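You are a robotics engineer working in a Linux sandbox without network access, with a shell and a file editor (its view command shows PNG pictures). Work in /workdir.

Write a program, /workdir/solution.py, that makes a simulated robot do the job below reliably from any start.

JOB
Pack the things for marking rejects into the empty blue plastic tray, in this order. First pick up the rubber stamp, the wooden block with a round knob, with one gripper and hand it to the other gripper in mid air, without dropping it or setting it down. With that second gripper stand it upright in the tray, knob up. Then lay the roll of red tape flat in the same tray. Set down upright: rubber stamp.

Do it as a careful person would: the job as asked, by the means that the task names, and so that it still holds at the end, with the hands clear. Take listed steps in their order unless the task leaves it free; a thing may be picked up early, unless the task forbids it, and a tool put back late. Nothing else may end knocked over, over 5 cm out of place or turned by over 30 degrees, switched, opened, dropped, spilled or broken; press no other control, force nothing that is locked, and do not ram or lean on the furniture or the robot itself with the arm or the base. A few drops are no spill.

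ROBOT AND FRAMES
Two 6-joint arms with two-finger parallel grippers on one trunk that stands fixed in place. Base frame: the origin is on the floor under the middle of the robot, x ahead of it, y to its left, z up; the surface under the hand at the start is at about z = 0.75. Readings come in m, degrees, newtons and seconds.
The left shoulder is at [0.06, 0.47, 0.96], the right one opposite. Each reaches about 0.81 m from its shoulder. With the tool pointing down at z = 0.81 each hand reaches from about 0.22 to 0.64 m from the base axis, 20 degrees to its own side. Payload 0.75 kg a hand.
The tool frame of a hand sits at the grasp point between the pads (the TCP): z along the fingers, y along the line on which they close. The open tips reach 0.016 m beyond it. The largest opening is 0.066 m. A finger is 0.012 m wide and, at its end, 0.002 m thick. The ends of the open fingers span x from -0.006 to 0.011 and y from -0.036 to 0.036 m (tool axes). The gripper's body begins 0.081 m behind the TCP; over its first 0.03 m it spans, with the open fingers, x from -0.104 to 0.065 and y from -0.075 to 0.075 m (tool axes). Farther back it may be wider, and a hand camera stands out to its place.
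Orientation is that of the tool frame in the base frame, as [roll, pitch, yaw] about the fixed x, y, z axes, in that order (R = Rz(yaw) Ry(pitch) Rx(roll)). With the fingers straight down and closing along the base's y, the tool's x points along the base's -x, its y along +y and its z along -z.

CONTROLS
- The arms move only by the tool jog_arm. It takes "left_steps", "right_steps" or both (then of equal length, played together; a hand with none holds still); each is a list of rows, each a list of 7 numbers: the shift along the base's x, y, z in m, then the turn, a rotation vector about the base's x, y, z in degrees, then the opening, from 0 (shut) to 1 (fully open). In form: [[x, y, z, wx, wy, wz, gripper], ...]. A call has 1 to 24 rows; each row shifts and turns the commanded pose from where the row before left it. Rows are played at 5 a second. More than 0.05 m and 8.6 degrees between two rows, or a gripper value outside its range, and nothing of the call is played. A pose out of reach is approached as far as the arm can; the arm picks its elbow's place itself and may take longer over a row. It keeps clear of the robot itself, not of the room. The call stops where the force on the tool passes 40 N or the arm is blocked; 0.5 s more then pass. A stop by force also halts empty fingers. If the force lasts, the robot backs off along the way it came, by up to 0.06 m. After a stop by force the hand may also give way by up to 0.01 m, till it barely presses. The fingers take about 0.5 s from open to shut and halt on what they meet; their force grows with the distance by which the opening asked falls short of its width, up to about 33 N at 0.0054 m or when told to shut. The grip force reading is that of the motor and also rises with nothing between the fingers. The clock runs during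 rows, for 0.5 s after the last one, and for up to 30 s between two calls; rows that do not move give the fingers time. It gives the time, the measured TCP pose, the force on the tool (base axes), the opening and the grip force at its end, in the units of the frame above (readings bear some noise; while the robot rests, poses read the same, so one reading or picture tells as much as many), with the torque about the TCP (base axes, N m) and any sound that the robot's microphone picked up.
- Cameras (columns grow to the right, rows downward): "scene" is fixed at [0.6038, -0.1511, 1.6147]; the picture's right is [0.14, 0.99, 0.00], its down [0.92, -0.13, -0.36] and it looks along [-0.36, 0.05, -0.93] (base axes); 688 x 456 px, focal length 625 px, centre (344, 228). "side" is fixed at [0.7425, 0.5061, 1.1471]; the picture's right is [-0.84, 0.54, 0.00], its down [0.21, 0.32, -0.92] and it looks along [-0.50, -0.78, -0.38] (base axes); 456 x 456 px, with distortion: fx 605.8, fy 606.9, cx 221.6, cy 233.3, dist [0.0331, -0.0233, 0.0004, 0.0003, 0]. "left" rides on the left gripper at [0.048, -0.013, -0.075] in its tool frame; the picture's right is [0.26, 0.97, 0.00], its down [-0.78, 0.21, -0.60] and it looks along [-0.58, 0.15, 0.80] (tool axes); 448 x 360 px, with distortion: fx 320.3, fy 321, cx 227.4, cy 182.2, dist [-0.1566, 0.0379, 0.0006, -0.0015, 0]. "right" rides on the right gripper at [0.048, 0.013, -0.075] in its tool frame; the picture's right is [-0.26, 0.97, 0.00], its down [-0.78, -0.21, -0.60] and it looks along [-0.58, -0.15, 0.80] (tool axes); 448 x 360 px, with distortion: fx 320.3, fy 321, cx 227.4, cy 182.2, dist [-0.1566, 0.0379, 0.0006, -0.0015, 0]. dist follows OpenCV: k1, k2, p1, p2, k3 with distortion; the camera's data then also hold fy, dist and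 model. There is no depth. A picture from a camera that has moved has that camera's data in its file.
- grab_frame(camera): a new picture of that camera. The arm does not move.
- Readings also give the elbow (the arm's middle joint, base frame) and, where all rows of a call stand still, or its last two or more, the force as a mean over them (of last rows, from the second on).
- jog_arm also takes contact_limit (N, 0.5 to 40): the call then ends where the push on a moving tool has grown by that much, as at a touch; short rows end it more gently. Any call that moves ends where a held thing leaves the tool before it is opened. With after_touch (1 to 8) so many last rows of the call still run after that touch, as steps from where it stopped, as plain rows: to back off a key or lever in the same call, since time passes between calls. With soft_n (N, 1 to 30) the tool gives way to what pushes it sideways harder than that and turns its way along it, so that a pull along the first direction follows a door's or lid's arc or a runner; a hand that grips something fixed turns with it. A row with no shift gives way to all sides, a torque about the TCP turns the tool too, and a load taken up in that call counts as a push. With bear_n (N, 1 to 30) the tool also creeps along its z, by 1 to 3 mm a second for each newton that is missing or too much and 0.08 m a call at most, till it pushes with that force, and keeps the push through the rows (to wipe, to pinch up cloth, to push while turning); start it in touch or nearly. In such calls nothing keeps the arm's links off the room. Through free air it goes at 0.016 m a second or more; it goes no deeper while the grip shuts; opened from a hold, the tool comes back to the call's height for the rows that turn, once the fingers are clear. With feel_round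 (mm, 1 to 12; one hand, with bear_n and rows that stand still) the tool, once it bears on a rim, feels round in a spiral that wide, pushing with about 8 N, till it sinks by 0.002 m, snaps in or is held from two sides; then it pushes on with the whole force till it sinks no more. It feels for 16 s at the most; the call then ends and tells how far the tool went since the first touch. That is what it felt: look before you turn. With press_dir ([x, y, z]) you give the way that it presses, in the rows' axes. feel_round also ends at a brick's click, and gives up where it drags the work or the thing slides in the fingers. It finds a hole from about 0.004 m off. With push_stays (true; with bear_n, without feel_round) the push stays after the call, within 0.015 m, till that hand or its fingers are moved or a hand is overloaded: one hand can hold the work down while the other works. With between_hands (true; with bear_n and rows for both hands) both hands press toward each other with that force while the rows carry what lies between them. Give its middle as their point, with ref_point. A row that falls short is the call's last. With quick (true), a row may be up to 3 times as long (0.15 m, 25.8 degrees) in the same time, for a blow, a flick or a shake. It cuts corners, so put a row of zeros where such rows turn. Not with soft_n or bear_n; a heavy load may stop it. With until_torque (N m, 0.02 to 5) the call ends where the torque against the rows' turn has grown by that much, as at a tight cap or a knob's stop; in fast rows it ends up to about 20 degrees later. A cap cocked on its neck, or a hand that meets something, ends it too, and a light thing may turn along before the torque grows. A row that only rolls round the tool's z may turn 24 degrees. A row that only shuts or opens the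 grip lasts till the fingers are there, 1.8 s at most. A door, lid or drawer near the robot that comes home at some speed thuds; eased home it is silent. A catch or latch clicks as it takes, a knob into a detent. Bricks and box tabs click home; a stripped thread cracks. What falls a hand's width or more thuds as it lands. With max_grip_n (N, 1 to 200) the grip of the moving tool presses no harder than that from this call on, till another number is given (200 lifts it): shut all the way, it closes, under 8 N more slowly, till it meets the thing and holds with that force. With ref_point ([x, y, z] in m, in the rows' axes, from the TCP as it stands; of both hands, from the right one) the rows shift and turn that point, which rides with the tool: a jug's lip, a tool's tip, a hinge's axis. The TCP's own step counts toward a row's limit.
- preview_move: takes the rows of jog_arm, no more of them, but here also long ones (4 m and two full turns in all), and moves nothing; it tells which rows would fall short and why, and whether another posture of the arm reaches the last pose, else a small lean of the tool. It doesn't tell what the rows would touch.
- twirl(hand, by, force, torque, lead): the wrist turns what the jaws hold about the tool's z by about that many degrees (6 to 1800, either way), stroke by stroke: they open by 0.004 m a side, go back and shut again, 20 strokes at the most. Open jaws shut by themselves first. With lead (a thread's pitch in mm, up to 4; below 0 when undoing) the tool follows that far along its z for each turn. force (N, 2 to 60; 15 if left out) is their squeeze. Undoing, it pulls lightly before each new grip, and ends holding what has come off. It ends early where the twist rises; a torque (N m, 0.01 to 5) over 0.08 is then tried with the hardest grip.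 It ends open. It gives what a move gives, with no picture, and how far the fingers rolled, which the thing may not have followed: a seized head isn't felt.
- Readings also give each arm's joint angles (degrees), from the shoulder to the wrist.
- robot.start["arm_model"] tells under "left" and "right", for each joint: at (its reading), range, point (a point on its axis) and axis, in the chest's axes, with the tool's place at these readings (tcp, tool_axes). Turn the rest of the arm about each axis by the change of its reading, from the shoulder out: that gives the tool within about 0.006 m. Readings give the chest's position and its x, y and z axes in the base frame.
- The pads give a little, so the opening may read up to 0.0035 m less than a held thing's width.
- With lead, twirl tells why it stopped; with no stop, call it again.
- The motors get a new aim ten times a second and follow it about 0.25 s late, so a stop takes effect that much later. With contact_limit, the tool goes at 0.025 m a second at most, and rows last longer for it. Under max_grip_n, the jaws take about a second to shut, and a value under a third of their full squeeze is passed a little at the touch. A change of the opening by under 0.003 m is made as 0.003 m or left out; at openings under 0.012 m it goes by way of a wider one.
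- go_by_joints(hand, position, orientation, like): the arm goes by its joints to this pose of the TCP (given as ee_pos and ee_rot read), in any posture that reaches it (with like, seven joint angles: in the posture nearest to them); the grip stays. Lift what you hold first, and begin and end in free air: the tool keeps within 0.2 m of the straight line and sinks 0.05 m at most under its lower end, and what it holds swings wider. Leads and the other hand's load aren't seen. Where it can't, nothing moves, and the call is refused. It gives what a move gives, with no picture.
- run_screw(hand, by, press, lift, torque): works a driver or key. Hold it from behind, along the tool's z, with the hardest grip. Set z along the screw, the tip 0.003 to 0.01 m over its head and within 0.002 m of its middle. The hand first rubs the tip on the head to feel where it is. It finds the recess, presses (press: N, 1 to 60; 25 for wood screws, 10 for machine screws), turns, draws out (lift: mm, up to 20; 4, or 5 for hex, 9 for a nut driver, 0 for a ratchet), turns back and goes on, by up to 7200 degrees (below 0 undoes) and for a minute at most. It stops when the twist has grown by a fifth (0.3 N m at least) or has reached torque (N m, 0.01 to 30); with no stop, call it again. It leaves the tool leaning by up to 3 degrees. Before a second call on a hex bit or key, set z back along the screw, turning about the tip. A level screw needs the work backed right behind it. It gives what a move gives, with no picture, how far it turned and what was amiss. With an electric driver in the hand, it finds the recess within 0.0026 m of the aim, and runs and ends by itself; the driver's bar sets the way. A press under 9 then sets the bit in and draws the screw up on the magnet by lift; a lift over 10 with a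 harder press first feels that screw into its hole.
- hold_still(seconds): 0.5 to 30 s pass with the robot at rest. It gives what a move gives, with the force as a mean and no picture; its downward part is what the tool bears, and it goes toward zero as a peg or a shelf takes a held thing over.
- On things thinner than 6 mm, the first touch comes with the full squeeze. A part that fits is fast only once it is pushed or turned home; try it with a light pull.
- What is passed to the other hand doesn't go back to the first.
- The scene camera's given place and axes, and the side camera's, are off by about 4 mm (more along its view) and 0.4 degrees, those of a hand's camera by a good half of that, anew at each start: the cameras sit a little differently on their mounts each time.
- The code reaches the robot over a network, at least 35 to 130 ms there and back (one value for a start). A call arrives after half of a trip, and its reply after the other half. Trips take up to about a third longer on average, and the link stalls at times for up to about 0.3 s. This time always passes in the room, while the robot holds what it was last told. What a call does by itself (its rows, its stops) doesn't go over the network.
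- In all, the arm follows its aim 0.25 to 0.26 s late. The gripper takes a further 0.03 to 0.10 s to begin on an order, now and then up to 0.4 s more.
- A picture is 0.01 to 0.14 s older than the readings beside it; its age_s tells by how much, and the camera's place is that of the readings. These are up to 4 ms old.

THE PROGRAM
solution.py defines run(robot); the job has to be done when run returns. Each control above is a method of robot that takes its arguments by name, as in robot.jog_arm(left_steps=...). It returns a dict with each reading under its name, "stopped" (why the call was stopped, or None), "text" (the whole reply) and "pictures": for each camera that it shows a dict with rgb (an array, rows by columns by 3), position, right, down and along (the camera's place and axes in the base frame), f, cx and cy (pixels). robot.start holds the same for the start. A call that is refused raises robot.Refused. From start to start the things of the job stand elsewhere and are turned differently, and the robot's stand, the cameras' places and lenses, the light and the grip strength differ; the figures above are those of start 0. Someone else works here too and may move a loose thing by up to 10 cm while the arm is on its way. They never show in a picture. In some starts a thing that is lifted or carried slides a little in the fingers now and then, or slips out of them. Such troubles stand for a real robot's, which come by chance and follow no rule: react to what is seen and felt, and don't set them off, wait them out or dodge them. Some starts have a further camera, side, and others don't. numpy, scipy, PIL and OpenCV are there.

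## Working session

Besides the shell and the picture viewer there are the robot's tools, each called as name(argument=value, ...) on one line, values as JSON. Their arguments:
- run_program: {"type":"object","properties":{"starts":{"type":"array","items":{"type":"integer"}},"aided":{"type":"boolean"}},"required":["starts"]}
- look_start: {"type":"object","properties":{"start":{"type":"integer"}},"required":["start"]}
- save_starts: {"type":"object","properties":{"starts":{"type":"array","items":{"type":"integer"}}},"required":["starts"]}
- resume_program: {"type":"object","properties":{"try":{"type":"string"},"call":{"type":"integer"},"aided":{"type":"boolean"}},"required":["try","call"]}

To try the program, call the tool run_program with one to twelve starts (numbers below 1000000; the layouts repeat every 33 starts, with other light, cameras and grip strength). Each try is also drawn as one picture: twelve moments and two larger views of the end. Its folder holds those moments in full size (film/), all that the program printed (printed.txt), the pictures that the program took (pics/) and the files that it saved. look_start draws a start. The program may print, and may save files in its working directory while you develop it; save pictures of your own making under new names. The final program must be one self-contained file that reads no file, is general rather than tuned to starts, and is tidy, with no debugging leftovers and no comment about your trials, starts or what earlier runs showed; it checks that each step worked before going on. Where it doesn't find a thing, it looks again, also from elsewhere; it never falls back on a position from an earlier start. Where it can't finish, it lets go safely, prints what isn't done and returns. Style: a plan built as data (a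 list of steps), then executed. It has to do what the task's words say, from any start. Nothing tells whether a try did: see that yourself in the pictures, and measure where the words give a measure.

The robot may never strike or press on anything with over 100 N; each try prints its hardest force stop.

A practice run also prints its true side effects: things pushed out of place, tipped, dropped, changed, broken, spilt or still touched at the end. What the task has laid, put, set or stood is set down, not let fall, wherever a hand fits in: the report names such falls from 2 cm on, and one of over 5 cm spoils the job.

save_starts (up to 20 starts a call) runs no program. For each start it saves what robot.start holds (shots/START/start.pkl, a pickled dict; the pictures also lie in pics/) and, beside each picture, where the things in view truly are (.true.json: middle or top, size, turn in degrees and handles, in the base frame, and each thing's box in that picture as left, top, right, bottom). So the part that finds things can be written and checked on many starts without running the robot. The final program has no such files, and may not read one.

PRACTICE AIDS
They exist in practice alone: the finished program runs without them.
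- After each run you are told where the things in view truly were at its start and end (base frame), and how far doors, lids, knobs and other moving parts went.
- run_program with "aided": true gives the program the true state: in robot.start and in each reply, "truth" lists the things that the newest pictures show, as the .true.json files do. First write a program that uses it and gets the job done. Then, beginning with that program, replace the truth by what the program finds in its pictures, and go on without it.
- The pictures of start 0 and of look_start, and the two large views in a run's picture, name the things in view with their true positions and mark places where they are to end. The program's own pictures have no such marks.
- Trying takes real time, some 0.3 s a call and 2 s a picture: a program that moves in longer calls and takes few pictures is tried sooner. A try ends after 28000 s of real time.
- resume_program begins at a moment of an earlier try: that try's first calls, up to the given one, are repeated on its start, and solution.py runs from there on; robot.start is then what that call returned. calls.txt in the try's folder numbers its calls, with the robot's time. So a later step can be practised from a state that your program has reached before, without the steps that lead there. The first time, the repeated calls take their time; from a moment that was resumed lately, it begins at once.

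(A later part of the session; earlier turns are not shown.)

```bash
cd /workdir; sed -n '8,75p' runs/007_start0/trace.txt | cut -c1-190
```

```text
   #7 r n1 d[0 0 3] w[0 0 0] g1.00 -> [ 390.2 -326.   994.4] F[ 8  4 -2] op66.0 
   #8 r n8 d[-110   -4   76] w[  2 -10  30] g1.00 -> [ 282.9 -329.9 1078.2] F[9 5 4] op66.0 
  SEE 0 scene stamp @[ 504 -187  750] d[ 4.2 13.1  0. ] w[ 0.  -0.   4.2] c0.96 e0.90 s0.97 ([0.509, -0.181, 0.789], -101.0, 0, [0.75, 0.828])
  SEE 1 scene tape @[ 375 -236  750] d[75.  63.7  0. ] w[ 0.   0.  -0.4] c0.90 e0.94 s0.98 ([0.381, -0.23, 0.759], -47.0, 0, [0.75, 0.769])
  SEE 2 scene tray @[511   2 750] d[11.2  2.   0. ] w[ 0.  -0.   2.8] c0.94 e0.93 s0.95 ([0.517, 0.007, 0.765], -135.0, 0, [0.75, 0.78])
  SEE 3 scene spray bottle @[ 560 -260  750] d[-39.6  39.8   0. ] w[-0.  -0.   3.7] c0.62 e0.78 s0.59
>> pick up the stamp with the right hand
  SEE 4 scene stamp @[ 504 -187  750] d[ 4.2 13.1  0. ] w[ 0.  -0.   4.1] c0.96 e0.90 s0.97 ([0.509, -0.181, 0.789], -101.0, 0, [0.75, 0.828])
  SEE 5 scene tape @[ 375 -236  750] d[75.  63.7  0. ] w[ 0.   0.  -0.4] c0.91 e0.94 s0.99 ([0.381, -0.23, 0.759], -47.0, 0, [0.75, 0.769])
  SEE 6 scene tray @[511   2 750] d[11.2  2.1  0. ] w[ 0.  -0.   2.8] c0.93 e0.93 s0.95 ([0.517, 0.007, 0.765], -135.0, 0, [0.75, 0.78])
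>> cost 0.5
   #12 r n17 d[ 177  197 -209] w[ -9 -41 -78] g1.00 -> [ 454.3 -137.2  868. ] F[-12 -20   2] op66.0 
  SEE 7 scene stamp @[ 504 -187  750] d[ 4.2 13.1  0. ] w[ 0. -0.  4.] c0.97 e0.90 s0.96 ([0.509, -0.181, 0.789], -101.0, 0, [0.75, 0.828])
  SEE 8 right stamp @[ 503 -189  742] d[-0.8 -2.6 -8.1] w[ 2.1 -1.1 -0.8] c0.72 e0.78 s0.40 ([0.509, -0.181, 0.789], -101.0, 0, [0.75, 0.828])
   #15 r n7 d[ 23 -25 -32] w[ 3 -2 -1] g1.00 -> [ 477.4 -157.5  838.9] F[4 8 3] op66.0 
   #16 r n1 d[ 0 -5 -3] w[0 0 0] g1.00 -> [ 477.2 -162.1  832.7] F[5 8 3] op66.0 
   #17 r n1 d[0 0 4] w[0 0 0] g1.00 -> [ 476.1 -164.5  829. ] F[ 9 14 -2] op66.0 
  SEE 9 right stamp @[ 507 -193  742] d[ 3.3 -3.2  0.1] w[ 0.4 -0.1 -5. ] c0.80 e0.91 s0.64 ([0.509, -0.181, 0.789], -101.0, 0, [0.75, 0.828])
   #19 r n5 d[ 18 -15  -9] w[ 1  0 -5] g1.00 -> [ 493.7 -178.6  827.9] F[-15 -18   4] op66.0 
   #20 r n1 d[ 0 -1 -8] w[0 0 0] g1.00 -> [ 492.8 -180.7  820.9] F[-15 -17   5] op66.0 
  SEE 10 right stamp @[ 508 -191  743] d[1.7 1.3 1.2] w[ 0.1  0.1 -0.2] c0.79 e0.85 s0.54 ([0.509, -0.181, 0.789], -101.0, 0, [0.75, 0.828])
   #22 r n5 d[ 14 -13 -16] w[0 0 0] g1.00 -> [ 505.9 -193.   804. ] F[-15 -14   5] op66.0 
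  SEE 11 right stamp @[ 510 -192  743] d[ 1.3 -0.5 -0.2] w[ 0.1 -0.1 -0.4] c0.82 e0.85 s0.59 ([0.509, -0.181, 0.789], -101.0, 0, [0.75, 0.828])
   #24 r n3 d[0 0 0] w[0 0 0] g0.00 -> [ 506.3 -192.7  804.3] F[-12 -10   6] op27.3 
   #25 r n1 d[ 2  2 11] w[ 1 -1  0] g0.00 -> [ 506.5 -192.6  804.4] F[-6 -4 -2] op27.3 
   #26 r n1 d[1 1 4] w[0 0 0] g0.00 -> [ 506.9 -192.2  804.4] F[ 5  8 -6] op27.3 
   #27 r n1 d[1 1 4] w[0 0 0] g0.00 -> [ 507.  -192.1  804.7] F[-2 -2 -6] op27.3 
   #28 r n1 d[1 1 4] w[0 0 0] g0.00 -> [ 507.7 -191.9  806.9] F[ 0  1 -8] op27.3 
   #29 r n9 d[-1 -1 62] w[0 0 0] g0.00 -> [ 509.4 -191.   868.3] F[-1 -2 -8] op27.3 
  SEE 12 right stamp @[ 512 -190  807] d[-1.1 -0.3 -0. ] w[ 0.8  0.2 -0.8] c0.67 e0.69 s0.58 ([0.511, -0.181, 0.854], -101.0, 1, [0.814, 0.893])
>> hand the stamp to the left hand
  SEE 13 right stamp @[ 512 -190  807] d[ 0.  -0.   0.1] w[ 0.   0.  -0.1] c0.67 e0.70 s0.58 ([0.512, -0.181, 0.854], -101.0, 1, [0.815, 0.894])
>> cost 0.2
   #32 r n6 d[ 0  0 60] w[0 0 0] g0.00 -> [ 512.5 -187.9  928. ] F[-1 -4 -9] op27.3 
   #33 r n17 d[-182   18   72] w[ 24   0 -84] g0.00 -> [ 364.9 -169.8  999.4] F[21 23  6] op27.3  right hand out of reach, approached as far as the arm can: row 14 (row 14: joint 6 at its en
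   #34 r n5 d[-35   0   1] w[  7   0 -14] g0.00 -> [ 365.  -170.1  999.1] F[ 7  9 -3] op27.3  right hand out of reach, approached as far as the arm can: row 1 (row 1: joint 6 at its end (1 i
   #35 r n5 d[-35   0   1] w[  7   0 -14] g0.00 -> [ 365.1 -170.2  999.3] F[17 18  2] op27.3  right hand out of reach, approached as far as the arm can: row 1 (row 1: joint 6 at its end (1 i
>>   setback: the right arm fell short of its goal
>> hand the stamp to the left hand
  SEE 14 right stamp @[ 379 -160  941] d[-0.9  0.2 -0.3] w[ 0.2 -0.7  0.8] c0.72 e0.83 s0.58 ([0.373, -0.163, 0.98], -174.0, 20, [0.931, 1.028])
>> cost 0.2
   #39 r n11 d[-35   1   0] w[ 12  -4 -48] g0.00 -> [ 366.1 -172.1 1000.6] F[19 22  4] op27.3  right hand out of reach, approached as far as the arm can: row 2 (row 2: joint 6 at its end (1 
   #40 r n11 d[-36   2  -1] w[ 11  -4 -48] g0.00 -> [ 367.6 -173.5 1000.5] F[16 18  3] op27.3  right hand out of reach, approached as far as the arm can: row 2 (row 2: joint 6 at its end (1 
   #41 r n11 d[-38   3   0] w[ 11  -4 -48] g0.00 -> [ 368.6 -174.7 1000.6] F[10 11 -1] op27.3  right hand out of reach, approached as far as the arm can: row 2 (row 2: joint 6 at its end (1 
>>   setback: the right arm fell short of its goal
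>> hand the stamp to the left hand
  SEE 15 right stamp @[ 382 -164  942] d[-0.3 -0.2 -0.3] w[-0.4  0.6 -0.2] c0.73 e0.83 s0.58 ([0.376, -0.167, 0.981], -176.0, 20, [0.933, 1.03])
>> cost 0.2
   #45 r n11 d[-39   5  -1] w[ 11  -5 -48] g0.00 -> [ 369.  -175.2 1001.4] F[11 11  0] op27.3  right hand out of reach, approached as far as the arm can: row 2 (row 2: joint 6 at its end (1 
   #46 r n11 d[-39   5  -1] w[ 11  -4 -48] g0.00 -> [ 370.4 -176.8 1001.7] F[10 11 -1] op27.3  right hand out of reach, approached as far as the arm can: row 2 (row 2: joint 6 at its end (1 
   #47 r n11 d[-40   7  -2] w[ 10  -5 -47] g0.00 -> [ 371.7 -178.3 1001.9] F[10 10  0] op27.3  right hand out of reach, approached as far as the arm can: row 2 (row 2: joint 6 at its end (1 
>>   setback: the right arm fell short of its goal
>> hand the stamp to the left hand
  SEE 16 right stamp @[ 385 -167  944] d[0.4 0.4 0.3] w[ 0.3 -0.6  0.3] c0.74 e0.84 s0.58 ([0.379, -0.17, 0.983], -177.0, 20, [0.934, 1.031])
>> cost 0.2
   #51 r n11 d[-42   8  -2] w[ 10  -4 -48] g0.00 -> [ 373.  -179.3 1002.8] F[15 15  2] op27.3  right hand out of reach, approached as far as the arm can: row 2 (row 2: joint 6 at its end (1 
   #52 r n11 d[-43   9  -3] w[ 10  -4 -47] g0.00 -> [ 374.4 -180.8 1003.4] F[18 20  3] op27.3  right hand out of reach, approached as far as the arm can: row 2 (row 2: joint 6 at its end (1 
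   #53 r n11 d[-44  11  -3] w[ 10  -4 -47] g0.00 -> [ 375.1 -181.  1003.9] F[22 22  6] op27.3  right hand out of reach, approached as far as the arm can: row 2 (row 2: joint 6 at its end (1 
>>   setback: the right arm fell short of its goal
>> hand the stamp to the left hand
  SEE 17 right stamp @[ 388 -170  946] d[-0.5 -0.4 -0. ] w[-0.4  0.6 -0.2] c0.73 e0.85 s0.58 ([0.383, -0.174, 0.984], -178.0, 20, [0.936, 1.033])
>> cost 0.2
   #57 r n11 d[-45  12  -4] w[ 10  -4 -47] g0.00 -> [ 375.5 -183.1 1005.1] F[-8 -6 -9] op27.3  right hand out of reach, approached as far as the arm can: row 2 (row 2: joint 6 at its end (1 
   #58 r n10 d[-45  13  -5] w[  9  -5 -47] g0.00 -> [ 376.3 -183.7 1005.3] F[-2 -1 -7] op27.3  right hand out of reach, approached as far as the arm can: row 1 (row 1: joint 6 at its end (1 
   #59 r n10 d[-46  14  -5] w[  9  -4 -47] g0.00 -> [ 377.7 -184.5 1005. ] F[19 19  4] op27.3  right hand out of reach, approached as far as the arm can: row 2 (row 2: joint 6 at its end (1 
>>   setback: the right arm fell short of its goal
   #62 r n15 d[-48  15  -5] w[16 -4 74] g0.00 -> [ 330.9 -172.7 1003.8] F[11 16  4] op27.3 
   #63 r n17 d[  45   95 -118] w[-15 -38  77] g0.00 -> [373.8 -77.8 898.6] F[0 5 5] op27.3 
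```

View /workdir/runs/007_start0/film.png

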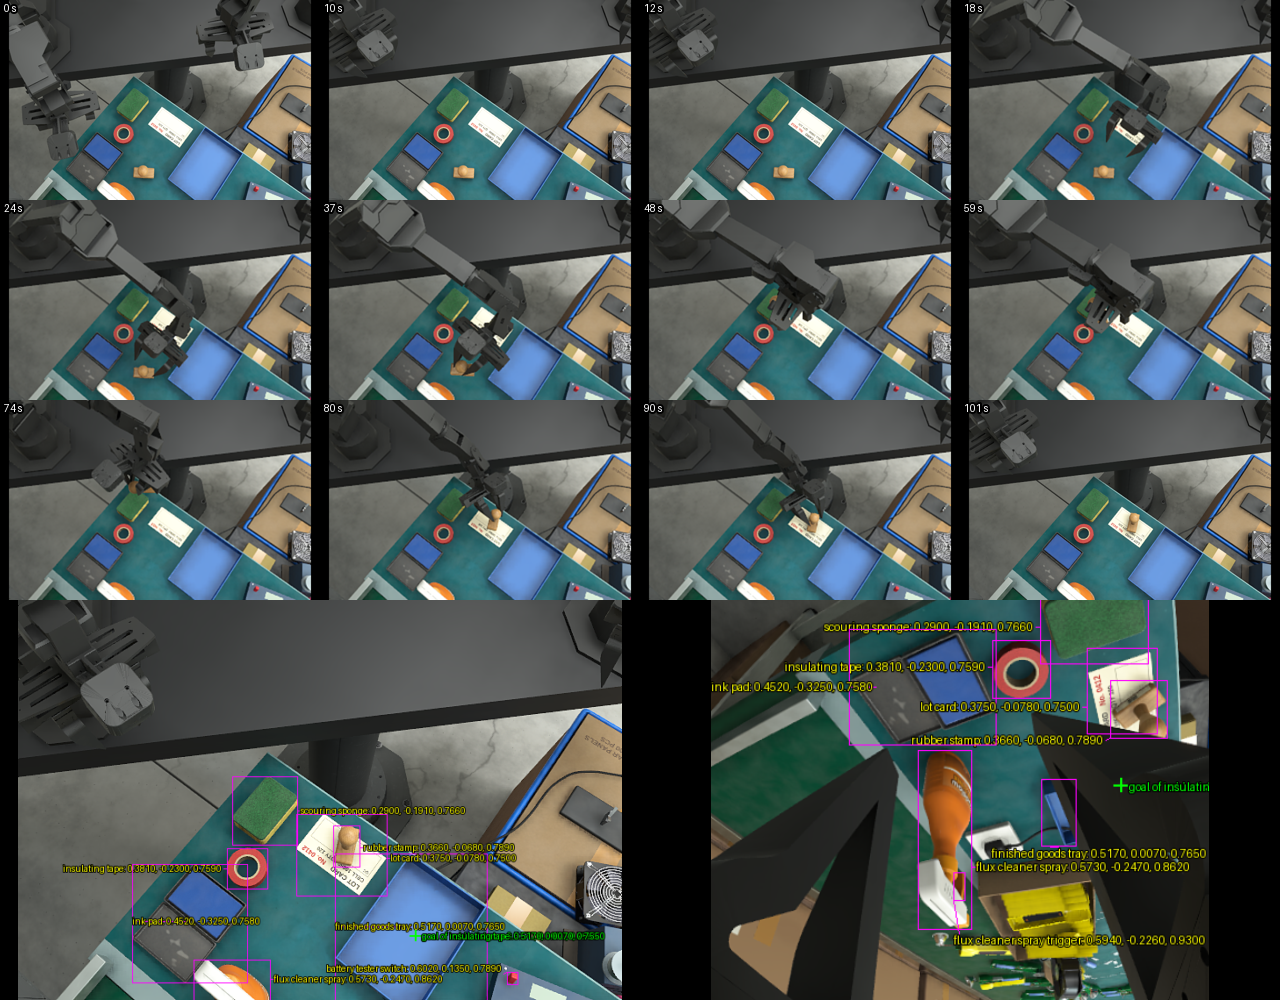

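```bash
cd /workdir; for s in 28 4; do echo == $s; sed -n '/>> pick up the tape/,$p' runs/007_start$s/trace.txt | cut -c1-170 | grep -v 'scene tray\|scene stamp'; done
```

```text
== 28
>> pick up the tape
  SEE 28 scene tape @[ 441 -142  750] d[41.  57.7 -0. ] w[0.  0.  1.4] c0.93 e0.94 s0.97 ([0.447, -0.14, 0.759], -33.0, 0, [0.75, 0.769])
>> cost 2.6
   #88 r n3 d[0 0 0] w[0 0 0] g1.00 -> [ 280.2 -331.1 1082.4] F[ 0 -1 -4] op65.6 
   #89 r n15 d[ 156  153 -223] w[ 5 -5 10] g1.00 -> [ 432.5 -179.8  859.3] F[-12  -9   2] op65.6 
  SEE 30 scene tape @[ 441 -142  750] d[41.1 57.8 -0. ] w[0.  0.  2.7] c0.90 e0.91 s0.74 ([0.447, -0.14, 0.759], -33.0, 0, [0.75, 0.769])
  SEE 31 right tape @[ 447 -138  750] d[ 5.8  4.7 -0.4] w[ 2.5 -2.8  0.3] c0.94 e0.71 s0.94 ([0.447, -0.14, 0.759], -33.0, 0, [0.75, 0.769])
   #92 r n7 d[ 15  11 -40] w[ 3 -3  0] g1.00 -> [ 449.7 -165.9  823.9] F[1 3 6] op65.6 
   #93 r n1 d[-2 -2 -5] w[0 0 0] g1.00 -> [ 447.4 -168.   819.5] F[2 3 6] op65.6 
   #94 r n3 d[0 0 0] w[0 0 0] g0.52 -> [ 447.7 -169.4  818.8] F[2 1 7] op33.7 
  SEE 32 right tape @[ 447 -139  749] d[ 0.5 -1.4 -0.2] w[-0.2 -0.1 -0.7] c0.89 e0.66 s0.85 ([0.447, -0.14, 0.759], -33.0, 0, [0.75, 0.769])
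   #96 r n5 d[  6   6 -23] w[ 0  0 -1] g0.52 -> [ 450.4 -167.1  791.9] F[-10 -10   6] op33.7 
   #97 r n1 d[4 3 4] w[ 0 -1  0] g0.52 -> [ 454.3 -164.   795.2] F[-11 -10   5] op33.7 
  SEE 33 right tape @[ 447 -139  750] d[-0.1 -0.1  0.1] w[-0.   0.1 -0.2] c0.86 e0.64 s0.90 ([0.447, -0.14, 0.759], -33.0, 0, [0.75, 0.769])
   #99 r n5 d[  6   6 -23] w[0 0 0] g0.52 -> [ 460.5 -158.3  772.4] F[-11  -9   7] op33.7 
  SEE 34 right tape @[ 447 -139  749] d[-0.2 -0.1 -0.4] w[0.2 0.2 0. ] c0.86 e0.67 s0.90 ([0.447, -0.14, 0.759], -33.0, 0, [0.75, 0.769])
   #101 r n3 d[0 0 0] w[0 0 0] g0.00 -> [ 461.5 -157.5  772.8] F[-6 -6  5] op13.6 
   #102 r n1 d[ 3  2 11] w[ 1 -1  0] g0.00 -> [ 462.7 -156.3  774.4] F[-8 -7 -2] op13.6 
   #103 r n9 d[-1 -1 63] w[0 0 0] g0.00 -> [ 458.7 -159.3  824.3] F[ -1   0 -10] op13.6 
   #104 r n2 d[ 3  2 14] w[ 1 -1  0] g0.00 -> [ 462.5 -156.9  837.4] F[ 0  1 -9] op13.6 
  SEE 35 right tape @[ 448 -138  815] d[-1.  -0.4  0.4] w[1.1 0.2 0.9] c0.87 e0.65 s0.87 ([0.448, -0.139, 0.825], -33.0, 1, [0.814, 0.835])
>> lay the tape in the tray
  SEE 38 right tape @[ 449 -137  816] d[0.9 0.8 1.4] w[-0.   0.1  1.1] c0.87 e0.64 s0.88 ([0.449, -0.138, 0.826], -33.0, 1, [0.816, 0.837])
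>> cost 2.7
   #108 r n16 d[ 41 239  22] w[ 13 -15   9] g0.00 -> [508.8  82.3 876.6] F[-20 -26   1] op13.4 
   #109 r n1 d[ -5  -1 -17] w[-2  2  0] g0.00 -> [503.7  83.  859.6] F[-20 -26   0] op13.4 
  SEE 39 right tape @[492 105 838] d[-0.4 -0.4 -1.6] w[ 0.1 -1.   0.4] c0.64 e0.51 s0.90 ([0.49, 0.101, 0.846], -24.0, 21, [0.824, 0.869])
  SEE 40 scene tape @[486 103 838] d[-5.3 -2.  -0. ] w[0.1 0.3 0.1] c0.67 e0.78 s0.47 ([0.489, 0.101, 0.846], -24.0, 21, [0.824, 0.869])
   #112 r n1 d[6 1 1] w[ 0  1 -1] g0.00 -> [508.7  85.3 860.6] F[-10 -12   1] op13.4 
  SEE 42 right tape @[497 107 839] d[ 0.3 -0.4 -0.1] w[-0.2  0.5 -0.5] c0.62 e0.49 s0.92 ([0.495, 0.103, 0.848], -25.0, 20, [0.826, 0.87])
   #115 r n6 d[  1  -1 -35] w[ 0 -1  0] g0.00 -> [510.5  85.6 828. ] F[4 5 4] op13.4 
   #116 r n5 d[ -1  -1 -22] w[0 0 0] g0.00 -> [510.2  84.7 809.8] F[4 4 5] op13.4 
   #117 r n1 d[-1  0 -4] w[0 0 0] g0.00 -> [509.   83.9 804.9] F[-4 -5  4] op13.4 
   #118 r n2 d[ 0  0 -3] w[0 0 0] g0.00 -> [507.9  82.8 797.1] F[-20 -24   5] op13.4 
   #119 r n2 d[ 0  0 -3] w[0 0 0] g0.00 -> [508.3  83.1 796. ] F[-2 -3  4] op13.4 
   #120 r n2 d[ 0  0 -3] w[0 0 0] g0.00 -> [508.2  82.9 793.1] F[-10 -13   6] op13.4 
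   #121 r n2 d[ 0  0 -3] w[0 0 0] g0.00 -> [508.4  82.5 790.2] F[-10 -12   6] op13.4 
   #122 r n2 d[ 0  0 -3] w[0 0 0] g0.00 -> [508.8  82.2 786.6] F[-6 -6  6] op13.4 
   #123 r n2 d[ 0  0 -3] w[0 0 0] g0.00 -> [509.1  82.6 785.8] F[5 7 4] op13.4 
   #124 r n2 d[ 0  0 -3] w[0 0 0] g0.00 -> [508.9  82.6 784.9] F[ -9 -12   8] op13.4 
>> touch True [-0.7 -1.9 -1.1]
   #125 r n3 d[0 0 0] w[0 0 0] g0.52 -> [509.3  82.8 784.1] F[ 0 -1  6] op33.4 
   #126 r n1 d[ 2  3 15] w[ 1 -1  0] g0.52 -> [509.7  82.7 785. ] F[2 1 2] op33.4 
   #127 r n1 d[1 1 6] w[0 0 0] g0.52 -> [510.5  83.5 786.6] F[ 8 11 -2] op33.4 
   #128 r n2 d[-8 -8  9] w[0 0 0] g0.52 -> [500.8  72.7 780.4] F[16 19 -8] op33.4 
   #129 r n2 d[ 2  3 15] w[ 1 -1  0] g0.52 -> [502.1  75.1 790.3] F[ 5  6 -9] op33.4 
   #130 r n1 d[1 0 5] w[ 0 -1  0] g0.52 -> [503.9  75.4 796. ] F[ 7  8 -8] op33.4 
   #131 r n8 d[-24 -26  42] w[0 0 0] g0.52 -> [483.2  51.7 845.9] F[19 23 -6] op33.4 
   #132 r n1 d[-3 -3 -8] w[-1  0  0] g0.52 -> [480.3  49.2 839.3] F[18 21 -6] op33.4 
   #133 r n21 d[-200 -379  231] w[-19  24 -19] g0.52 -> [ 284.1 -322.6 1095.3] F[ 1  2 -9] op33.4 
   #134 r n2 d[ -4  -7 -25] w[-1  1  0] g0.52 -> [ 279.5 -329.7 1076.7] F[10  8  7] op33.4 
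  SEE 43 scene tape @[480  93 750] d[80.1 -6.9 -0. ] w[ 0.   0.  -1.6] c0.80 e0.93 s1.00 ([0.487, 0.093, 0.762], -28.0, 0, [0.752, 0.771])
>> spot [48. 18.] miss [-13. -11.] drift [-5. -2. -0.]
>> check the tray with the hands clear
  SEE 46 scene tape @[480  93 750] d[80.1 -6.8 -0. ] w[ 0.   0.  -1.6] c0.80 e0.94 s1.00 ([0.487, 0.093, 0.762], -28.0, 0, [0.752, 0.771])
>> Done: the stamp stands in the tray and the tape lies beside it.
== 4
>> pick up the tape
  SEE 29 scene tape @[ 395 -238  750] d[95.3 61.9  0. ] w[-0.   0.   0.8] c0.90 e0.82 s1.00 ([0.397, -0.238, 0.759], -120.0, 0, [0.75, 0.769])
>> cost 0.3
   #90 r n3 d[0 0 0] w[0 0 0] g1.00 -> [ 279.6 -330.9 1082.9] F[ 0 -2 -4] op66.0 
   #91 r n13 d[  90  104 -221] w[1 1 4] g1.00 -> [ 365.  -232.9  862.1] F[-11  -9   2] op66.0 
  SEE 31 scene tape @[ 395 -237  750] d[94.6 62.6  0. ] w[-0. -0.  0.] c0.88 e0.83 s0.77 ([0.397, -0.238, 0.759], -120.0, 0, [0.75, 0.769])
  SEE 32 right tape @[ 396 -236  750] d[ 0.8  2.5 -0.4] w[ 2.5 -3.4 -0.1] c0.94 e0.73 s0.97 ([0.397, -0.238, 0.759], -120.0, 0, [0.75, 0.769])
   #94 r n7 d[  7   9 -41] w[ 3 -3  0] g1.00 -> [ 375.1 -218.4  825.7] F[2 2 6] op66.0 
   #95 r n1 d[-3 -6 -4] w[-1  0 -1] g1.00 -> [ 372.  -222.4  821.7] F[2 2 6] op66.0 
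   #96 r n3 d[0 0 0] w[0 0 0] g0.52 -> [ 372.5 -224.1  820.9] F[4 1 6] op34.0 
  SEE 33 right tape @[ 397 -238  749] d[ 1.3 -2.4 -0.3] w[-0.2 -0.2 -0.2] c0.89 e0.69 s0.96 ([0.397, -0.238, 0.759], -120.0, 0, [0.75, 0.769])
   #98 r n5 d[  6   1 -24] w[0 0 0] g0.52 -> [ 373.3 -224.8  794.6] F[-8 -5  6] op34.0 
   #99 r n1 d[5 2 2] w[0 0 0] g0.52 -> [ 378.7 -222.   795.3] F[-12  -8   2] op34.0 
  SEE 34 right tape @[ 397 -239  749] d[ 0.  -0.8  0.1] w[-0.3  0.3 -0. ] c0.88 e0.66 s0.94 ([0.397, -0.238, 0.759], -120.0, 0, [0.75, 0.769])
   #101 r n5 d[  5   2 -23] w[0 0 0] g0.52 -> [ 381.  -222.3  772.6] F[-11  -7   6] op34.0 
   #102 r n1 d[2 2 0] w[0 0 0] g0.52 -> [ 384.9 -220.7  772.6] F[-10  -8   5] op34.0 
  SEE 35 right tape @[ 398 -240  749] d[ 0.2 -0.8 -0.3] w[-0.5  0.3  0. ] c0.88 e0.69 s0.91 ([0.397, -0.238, 0.759], -120.0, 0, [0.75, 0.769])
   #104 r n3 d[0 0 0] w[0 0 0] g0.00 -> [ 386.4 -219.5  772.7] F[-10  -9   3] op13.9 
   #105 r n1 d[3 2 9] w[ 1 -1  0] g0.00 -> [ 386.5 -219.2  772.9] F[-5 -3 -4] op13.9 
   #106 r n1 d[1 1 4] w[0 0 0] g0.00 -> [ 387.  -218.9  773.4] F[ 0 -1 -7] op13.9 
   #107 r n1 d[1 1 4] w[0 0 0] g0.00 -> [ 387.8 -218.2  773.5] F[ 5  4 -9] op13.9 
   #108 r n1 d[1 1 4] w[0 0 0] g0.00 -> [ 388.9 -217.7  775.8] F[ 5  2 -9] op13.9 
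   #109 r n9 d[-3 -2 62] w[0 1 0] g0.00 -> [ 386.9 -218.4  837.2] F[ -2  -1 -11] op13.9 
  SEE 36 right tape @[ 401 -239  814] d[ 0.7 -2.1  0.2] w[ 0.4 -1.1 -0.9] c0.87 e0.72 s0.87 ([0.4, -0.239, 0.824], -119.0, 1, [0.814, 0.834])
>> lay the tape in the tray
  SEE 39 right tape @[ 402 -239  815] d[1.1 0.4 1.4] w[-0.1  0.  -1.3] c0.87 e0.71 s0.87 ([0.401, -0.238, 0.826], -119.0, 1, [0.816, 0.836])
>> cost 0.3
   #113 r n13 d[131 123  12] w[-2  4 23] g0.00 -> [521.  -91.8 859.4] F[-24 -18  -1] op13.9 
  SEE 40 right tape @[ 541 -107  836] d[-0.6 -1.3 -1. ] w[-0.3 -0.  -0.7] c0.83 e0.65 s0.90 ([0.54, -0.107, 0.846], -98.0, 3, [0.834, 0.858])
  SEE 41 scene tape @[ 539 -107  836] d[-1.7  0.7 -0. ] w[-0.1 -0.   0. ] c0.50 e0.55 s0.18 ([0.54, -0.107, 0.846], -98.0, 3, [0.834, 0.858])
   #116 r n1 d[ 2  1 13] w[ 1 -1  0] g0.00 -> [522.9 -91.1 861.6] F[4 4 0] op13.9 
   #117 r n5 d[-2 -1  4] w[12 -8  0] g0.00 -> [519.7 -91.8 853.9] F[20 16 -5] op13.9 
  SEE 42 scene tape @[540 -99 831] d[-3.   3.5 -0.1] w[-0.1 -0.  -0. ] c0.61 e0.67 s0.28 ([0.539, -0.103, 0.839], -97.0, 11, [0.822, 0.855])
   #119 r n5 d[ 1  0 18] w[14 -9  0] g0.00 -> [521.8 -90.2 872.7] F[18 12 -7] op13.9 
  SEE 43 scene tape @[542 -90 851] d[-6.5  5.9 -0.1] w[-0.4  0.1 -0.1] c0.82 e0.73 s0.70 ([0.54, -0.095, 0.857], -94.0, 27, [0.83, 0.884])
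   #121 r n8 d[  3 -10 -22] w[-27  17   2] g0.00 -> [ 526.5 -102.7  872.2] F[-24 -18  -2] op13.9 
   #122 r n2 d[ -2   3 -22] w[-1  2  0] g0.00 -> [ 524.2 -100.9  850.8] F[-20 -16   1] op13.9 
  SEE 45 right tape @[ 543 -116  826] d[-0.7  0.8 -1.4] w[-0.7 -0.  -0.3] c0.83 e0.67 s0.89 ([0.543, -0.115, 0.836], -97.0, 4, [0.823, 0.849])
   #125 r n6 d[  1   0 -34] w[1 0 0] g0.00 -> [525.8 -98.2 819.3] F[-6 -5  4] op13.9 
   #126 r n1 d[-1 -3 -2] w[0 0 0] g0.00 -> [525.1 -99.6 814.7] F[7 7 4] op13.9 
   #127 r n2 d[  0  -2 -18] w[0 0 0] g0.00 -> [ 524.8 -101.3  800.5] F[4 4 5] op13.9 
   #128 r n1 d[ 0  0 -4] w[0 0 0] g0.00 -> [ 524.5 -102.2  795.6] F[-4 -2  6] op13.9 
   #129 r n2 d[ 0  0 -3] w[0 0 0] g0.00 -> [ 525.  -102.4  792.9] F[-4 -2  5] op13.9 
   #130 r n2 d[ 0  0 -3] w[0 0 0] g0.00 -> [ 525.1 -102.2  789.4] F[-6 -5  4] op13.9 
   #131 r n2 d[ 0  0 -3] w[0 0 0] g0.00 -> [ 524.2 -103.3  784.6] F[-17 -12   4] op13.9 
   #132 r n2 d[ 0  0 -3] w[0 0 0] g0.00 -> [ 524.  -103.4  781.6] F[-13  -8   4] op13.9 
   #133 r n2 d[ 0  0 -3] w[0 0 0] g0.00 -> [ 524.2 -103.5  778.5] F[-13  -9   4] op13.9 
   #134 r n2 d[ 0  0 -3] w[0 0 0] g0.00 -> [ 525.2 -102.7  777.9] F[-12  -8   6] op13.9 
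   #135 r n2 d[ 0  0 -3] w[0 0 0] g0.00 -> [ 526.1 -102.4  777.5] F[-16 -11   8] op13.9 
>> touch True [ 0.8 -1.2  0.6]
   #136 r n3 d[0 0 0] w[0 0 0] g0.52 -> [ 526.1 -102.4  777.6] F[3 4 0] op33.7 
   #137 r n1 d[ 3  2 12] w[ 1 -1  0] g0.52 -> [ 526.9 -102.3  776.2] F[14 11 -1] op33.7 
   #138 r n1 d[1 1 5] w[0 0 0] g0.52 -> [ 525.8 -103.4  776. ] F[ 3  2 -1] op33.7 
   #139 r n1 d[1 1 5] w[0 0 0] g0.52 -> [ 526.3 -103.4  777. ] F[-9 -8 -5] op33.7 
   #140 r n1 d[1 1 5] w[0 0 0] g0.52 -> [ 526.7 -103.1  777.5] F[ 2  1 -6] op33.7 
   #141 r n1 d[1 1 5] w[0 0 0] g0.52 -> [ 527.2 -102.3  778.9] F[-5 -3 -8] op33.7 
   #142 r n1 d[1 1 5] w[0 0 0] g0.52 -> [ 528.3 -101.3  782.4] F[ 1  2 -8] op33.7 
   #143 r n2 d[-3 -4 10] w[0 1 0] g0.52 -> [ 529.  -100.9  797.3] F[23 19 -7] op33.7 
   #144 r n1 d[-4 -4 -5] w[-1  1  0] g0.52 -> [ 523.7 -106.2  792.6] F[25 18 -6] op33.7 
   #145 r n8 d[-4 -9 54] w[0 0 0] g0.52 -> [ 521.7 -113.6  845.2] F[17 13 -5] op33.7 
   #146 r n18 d[-242 -216  225] w[ -2  -1 -28] g0.52 -> [ 288.7 -323.3 1096.9] F[9 8 4] op33.7 
   #147 r n2 d[ -9  -7 -27] w[ 0  2 -1] g0.52 -> [ 278.9 -332.1 1070.3] F[10  8  9] op33.7 
  SEE 46 scene tape @[ 546 -116  750] d[45.8 83.7  0. ] w[-0.  -0.   1.8] c0.82 e0.77 s1.00 ([0.545, -0.116, 0.762], -96.0, 0, [0.752, 0.771])
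>> spot [-48.  18.] miss [ 8. -7.] drift [-7.  6. -0.]
>> check the tray with the hands clear
  SEE 49 scene tape @[ 546 -116  750] d[45.8 83.7  0. ] w[-0.  -0.   1.6] c0.82 e0.78 s1.00 ([0.545, -0.116, 0.762], -96.0, 0, [0.752, 0.771])
>> Done: the stamp stands in the tray and the tape lies beside it.
```

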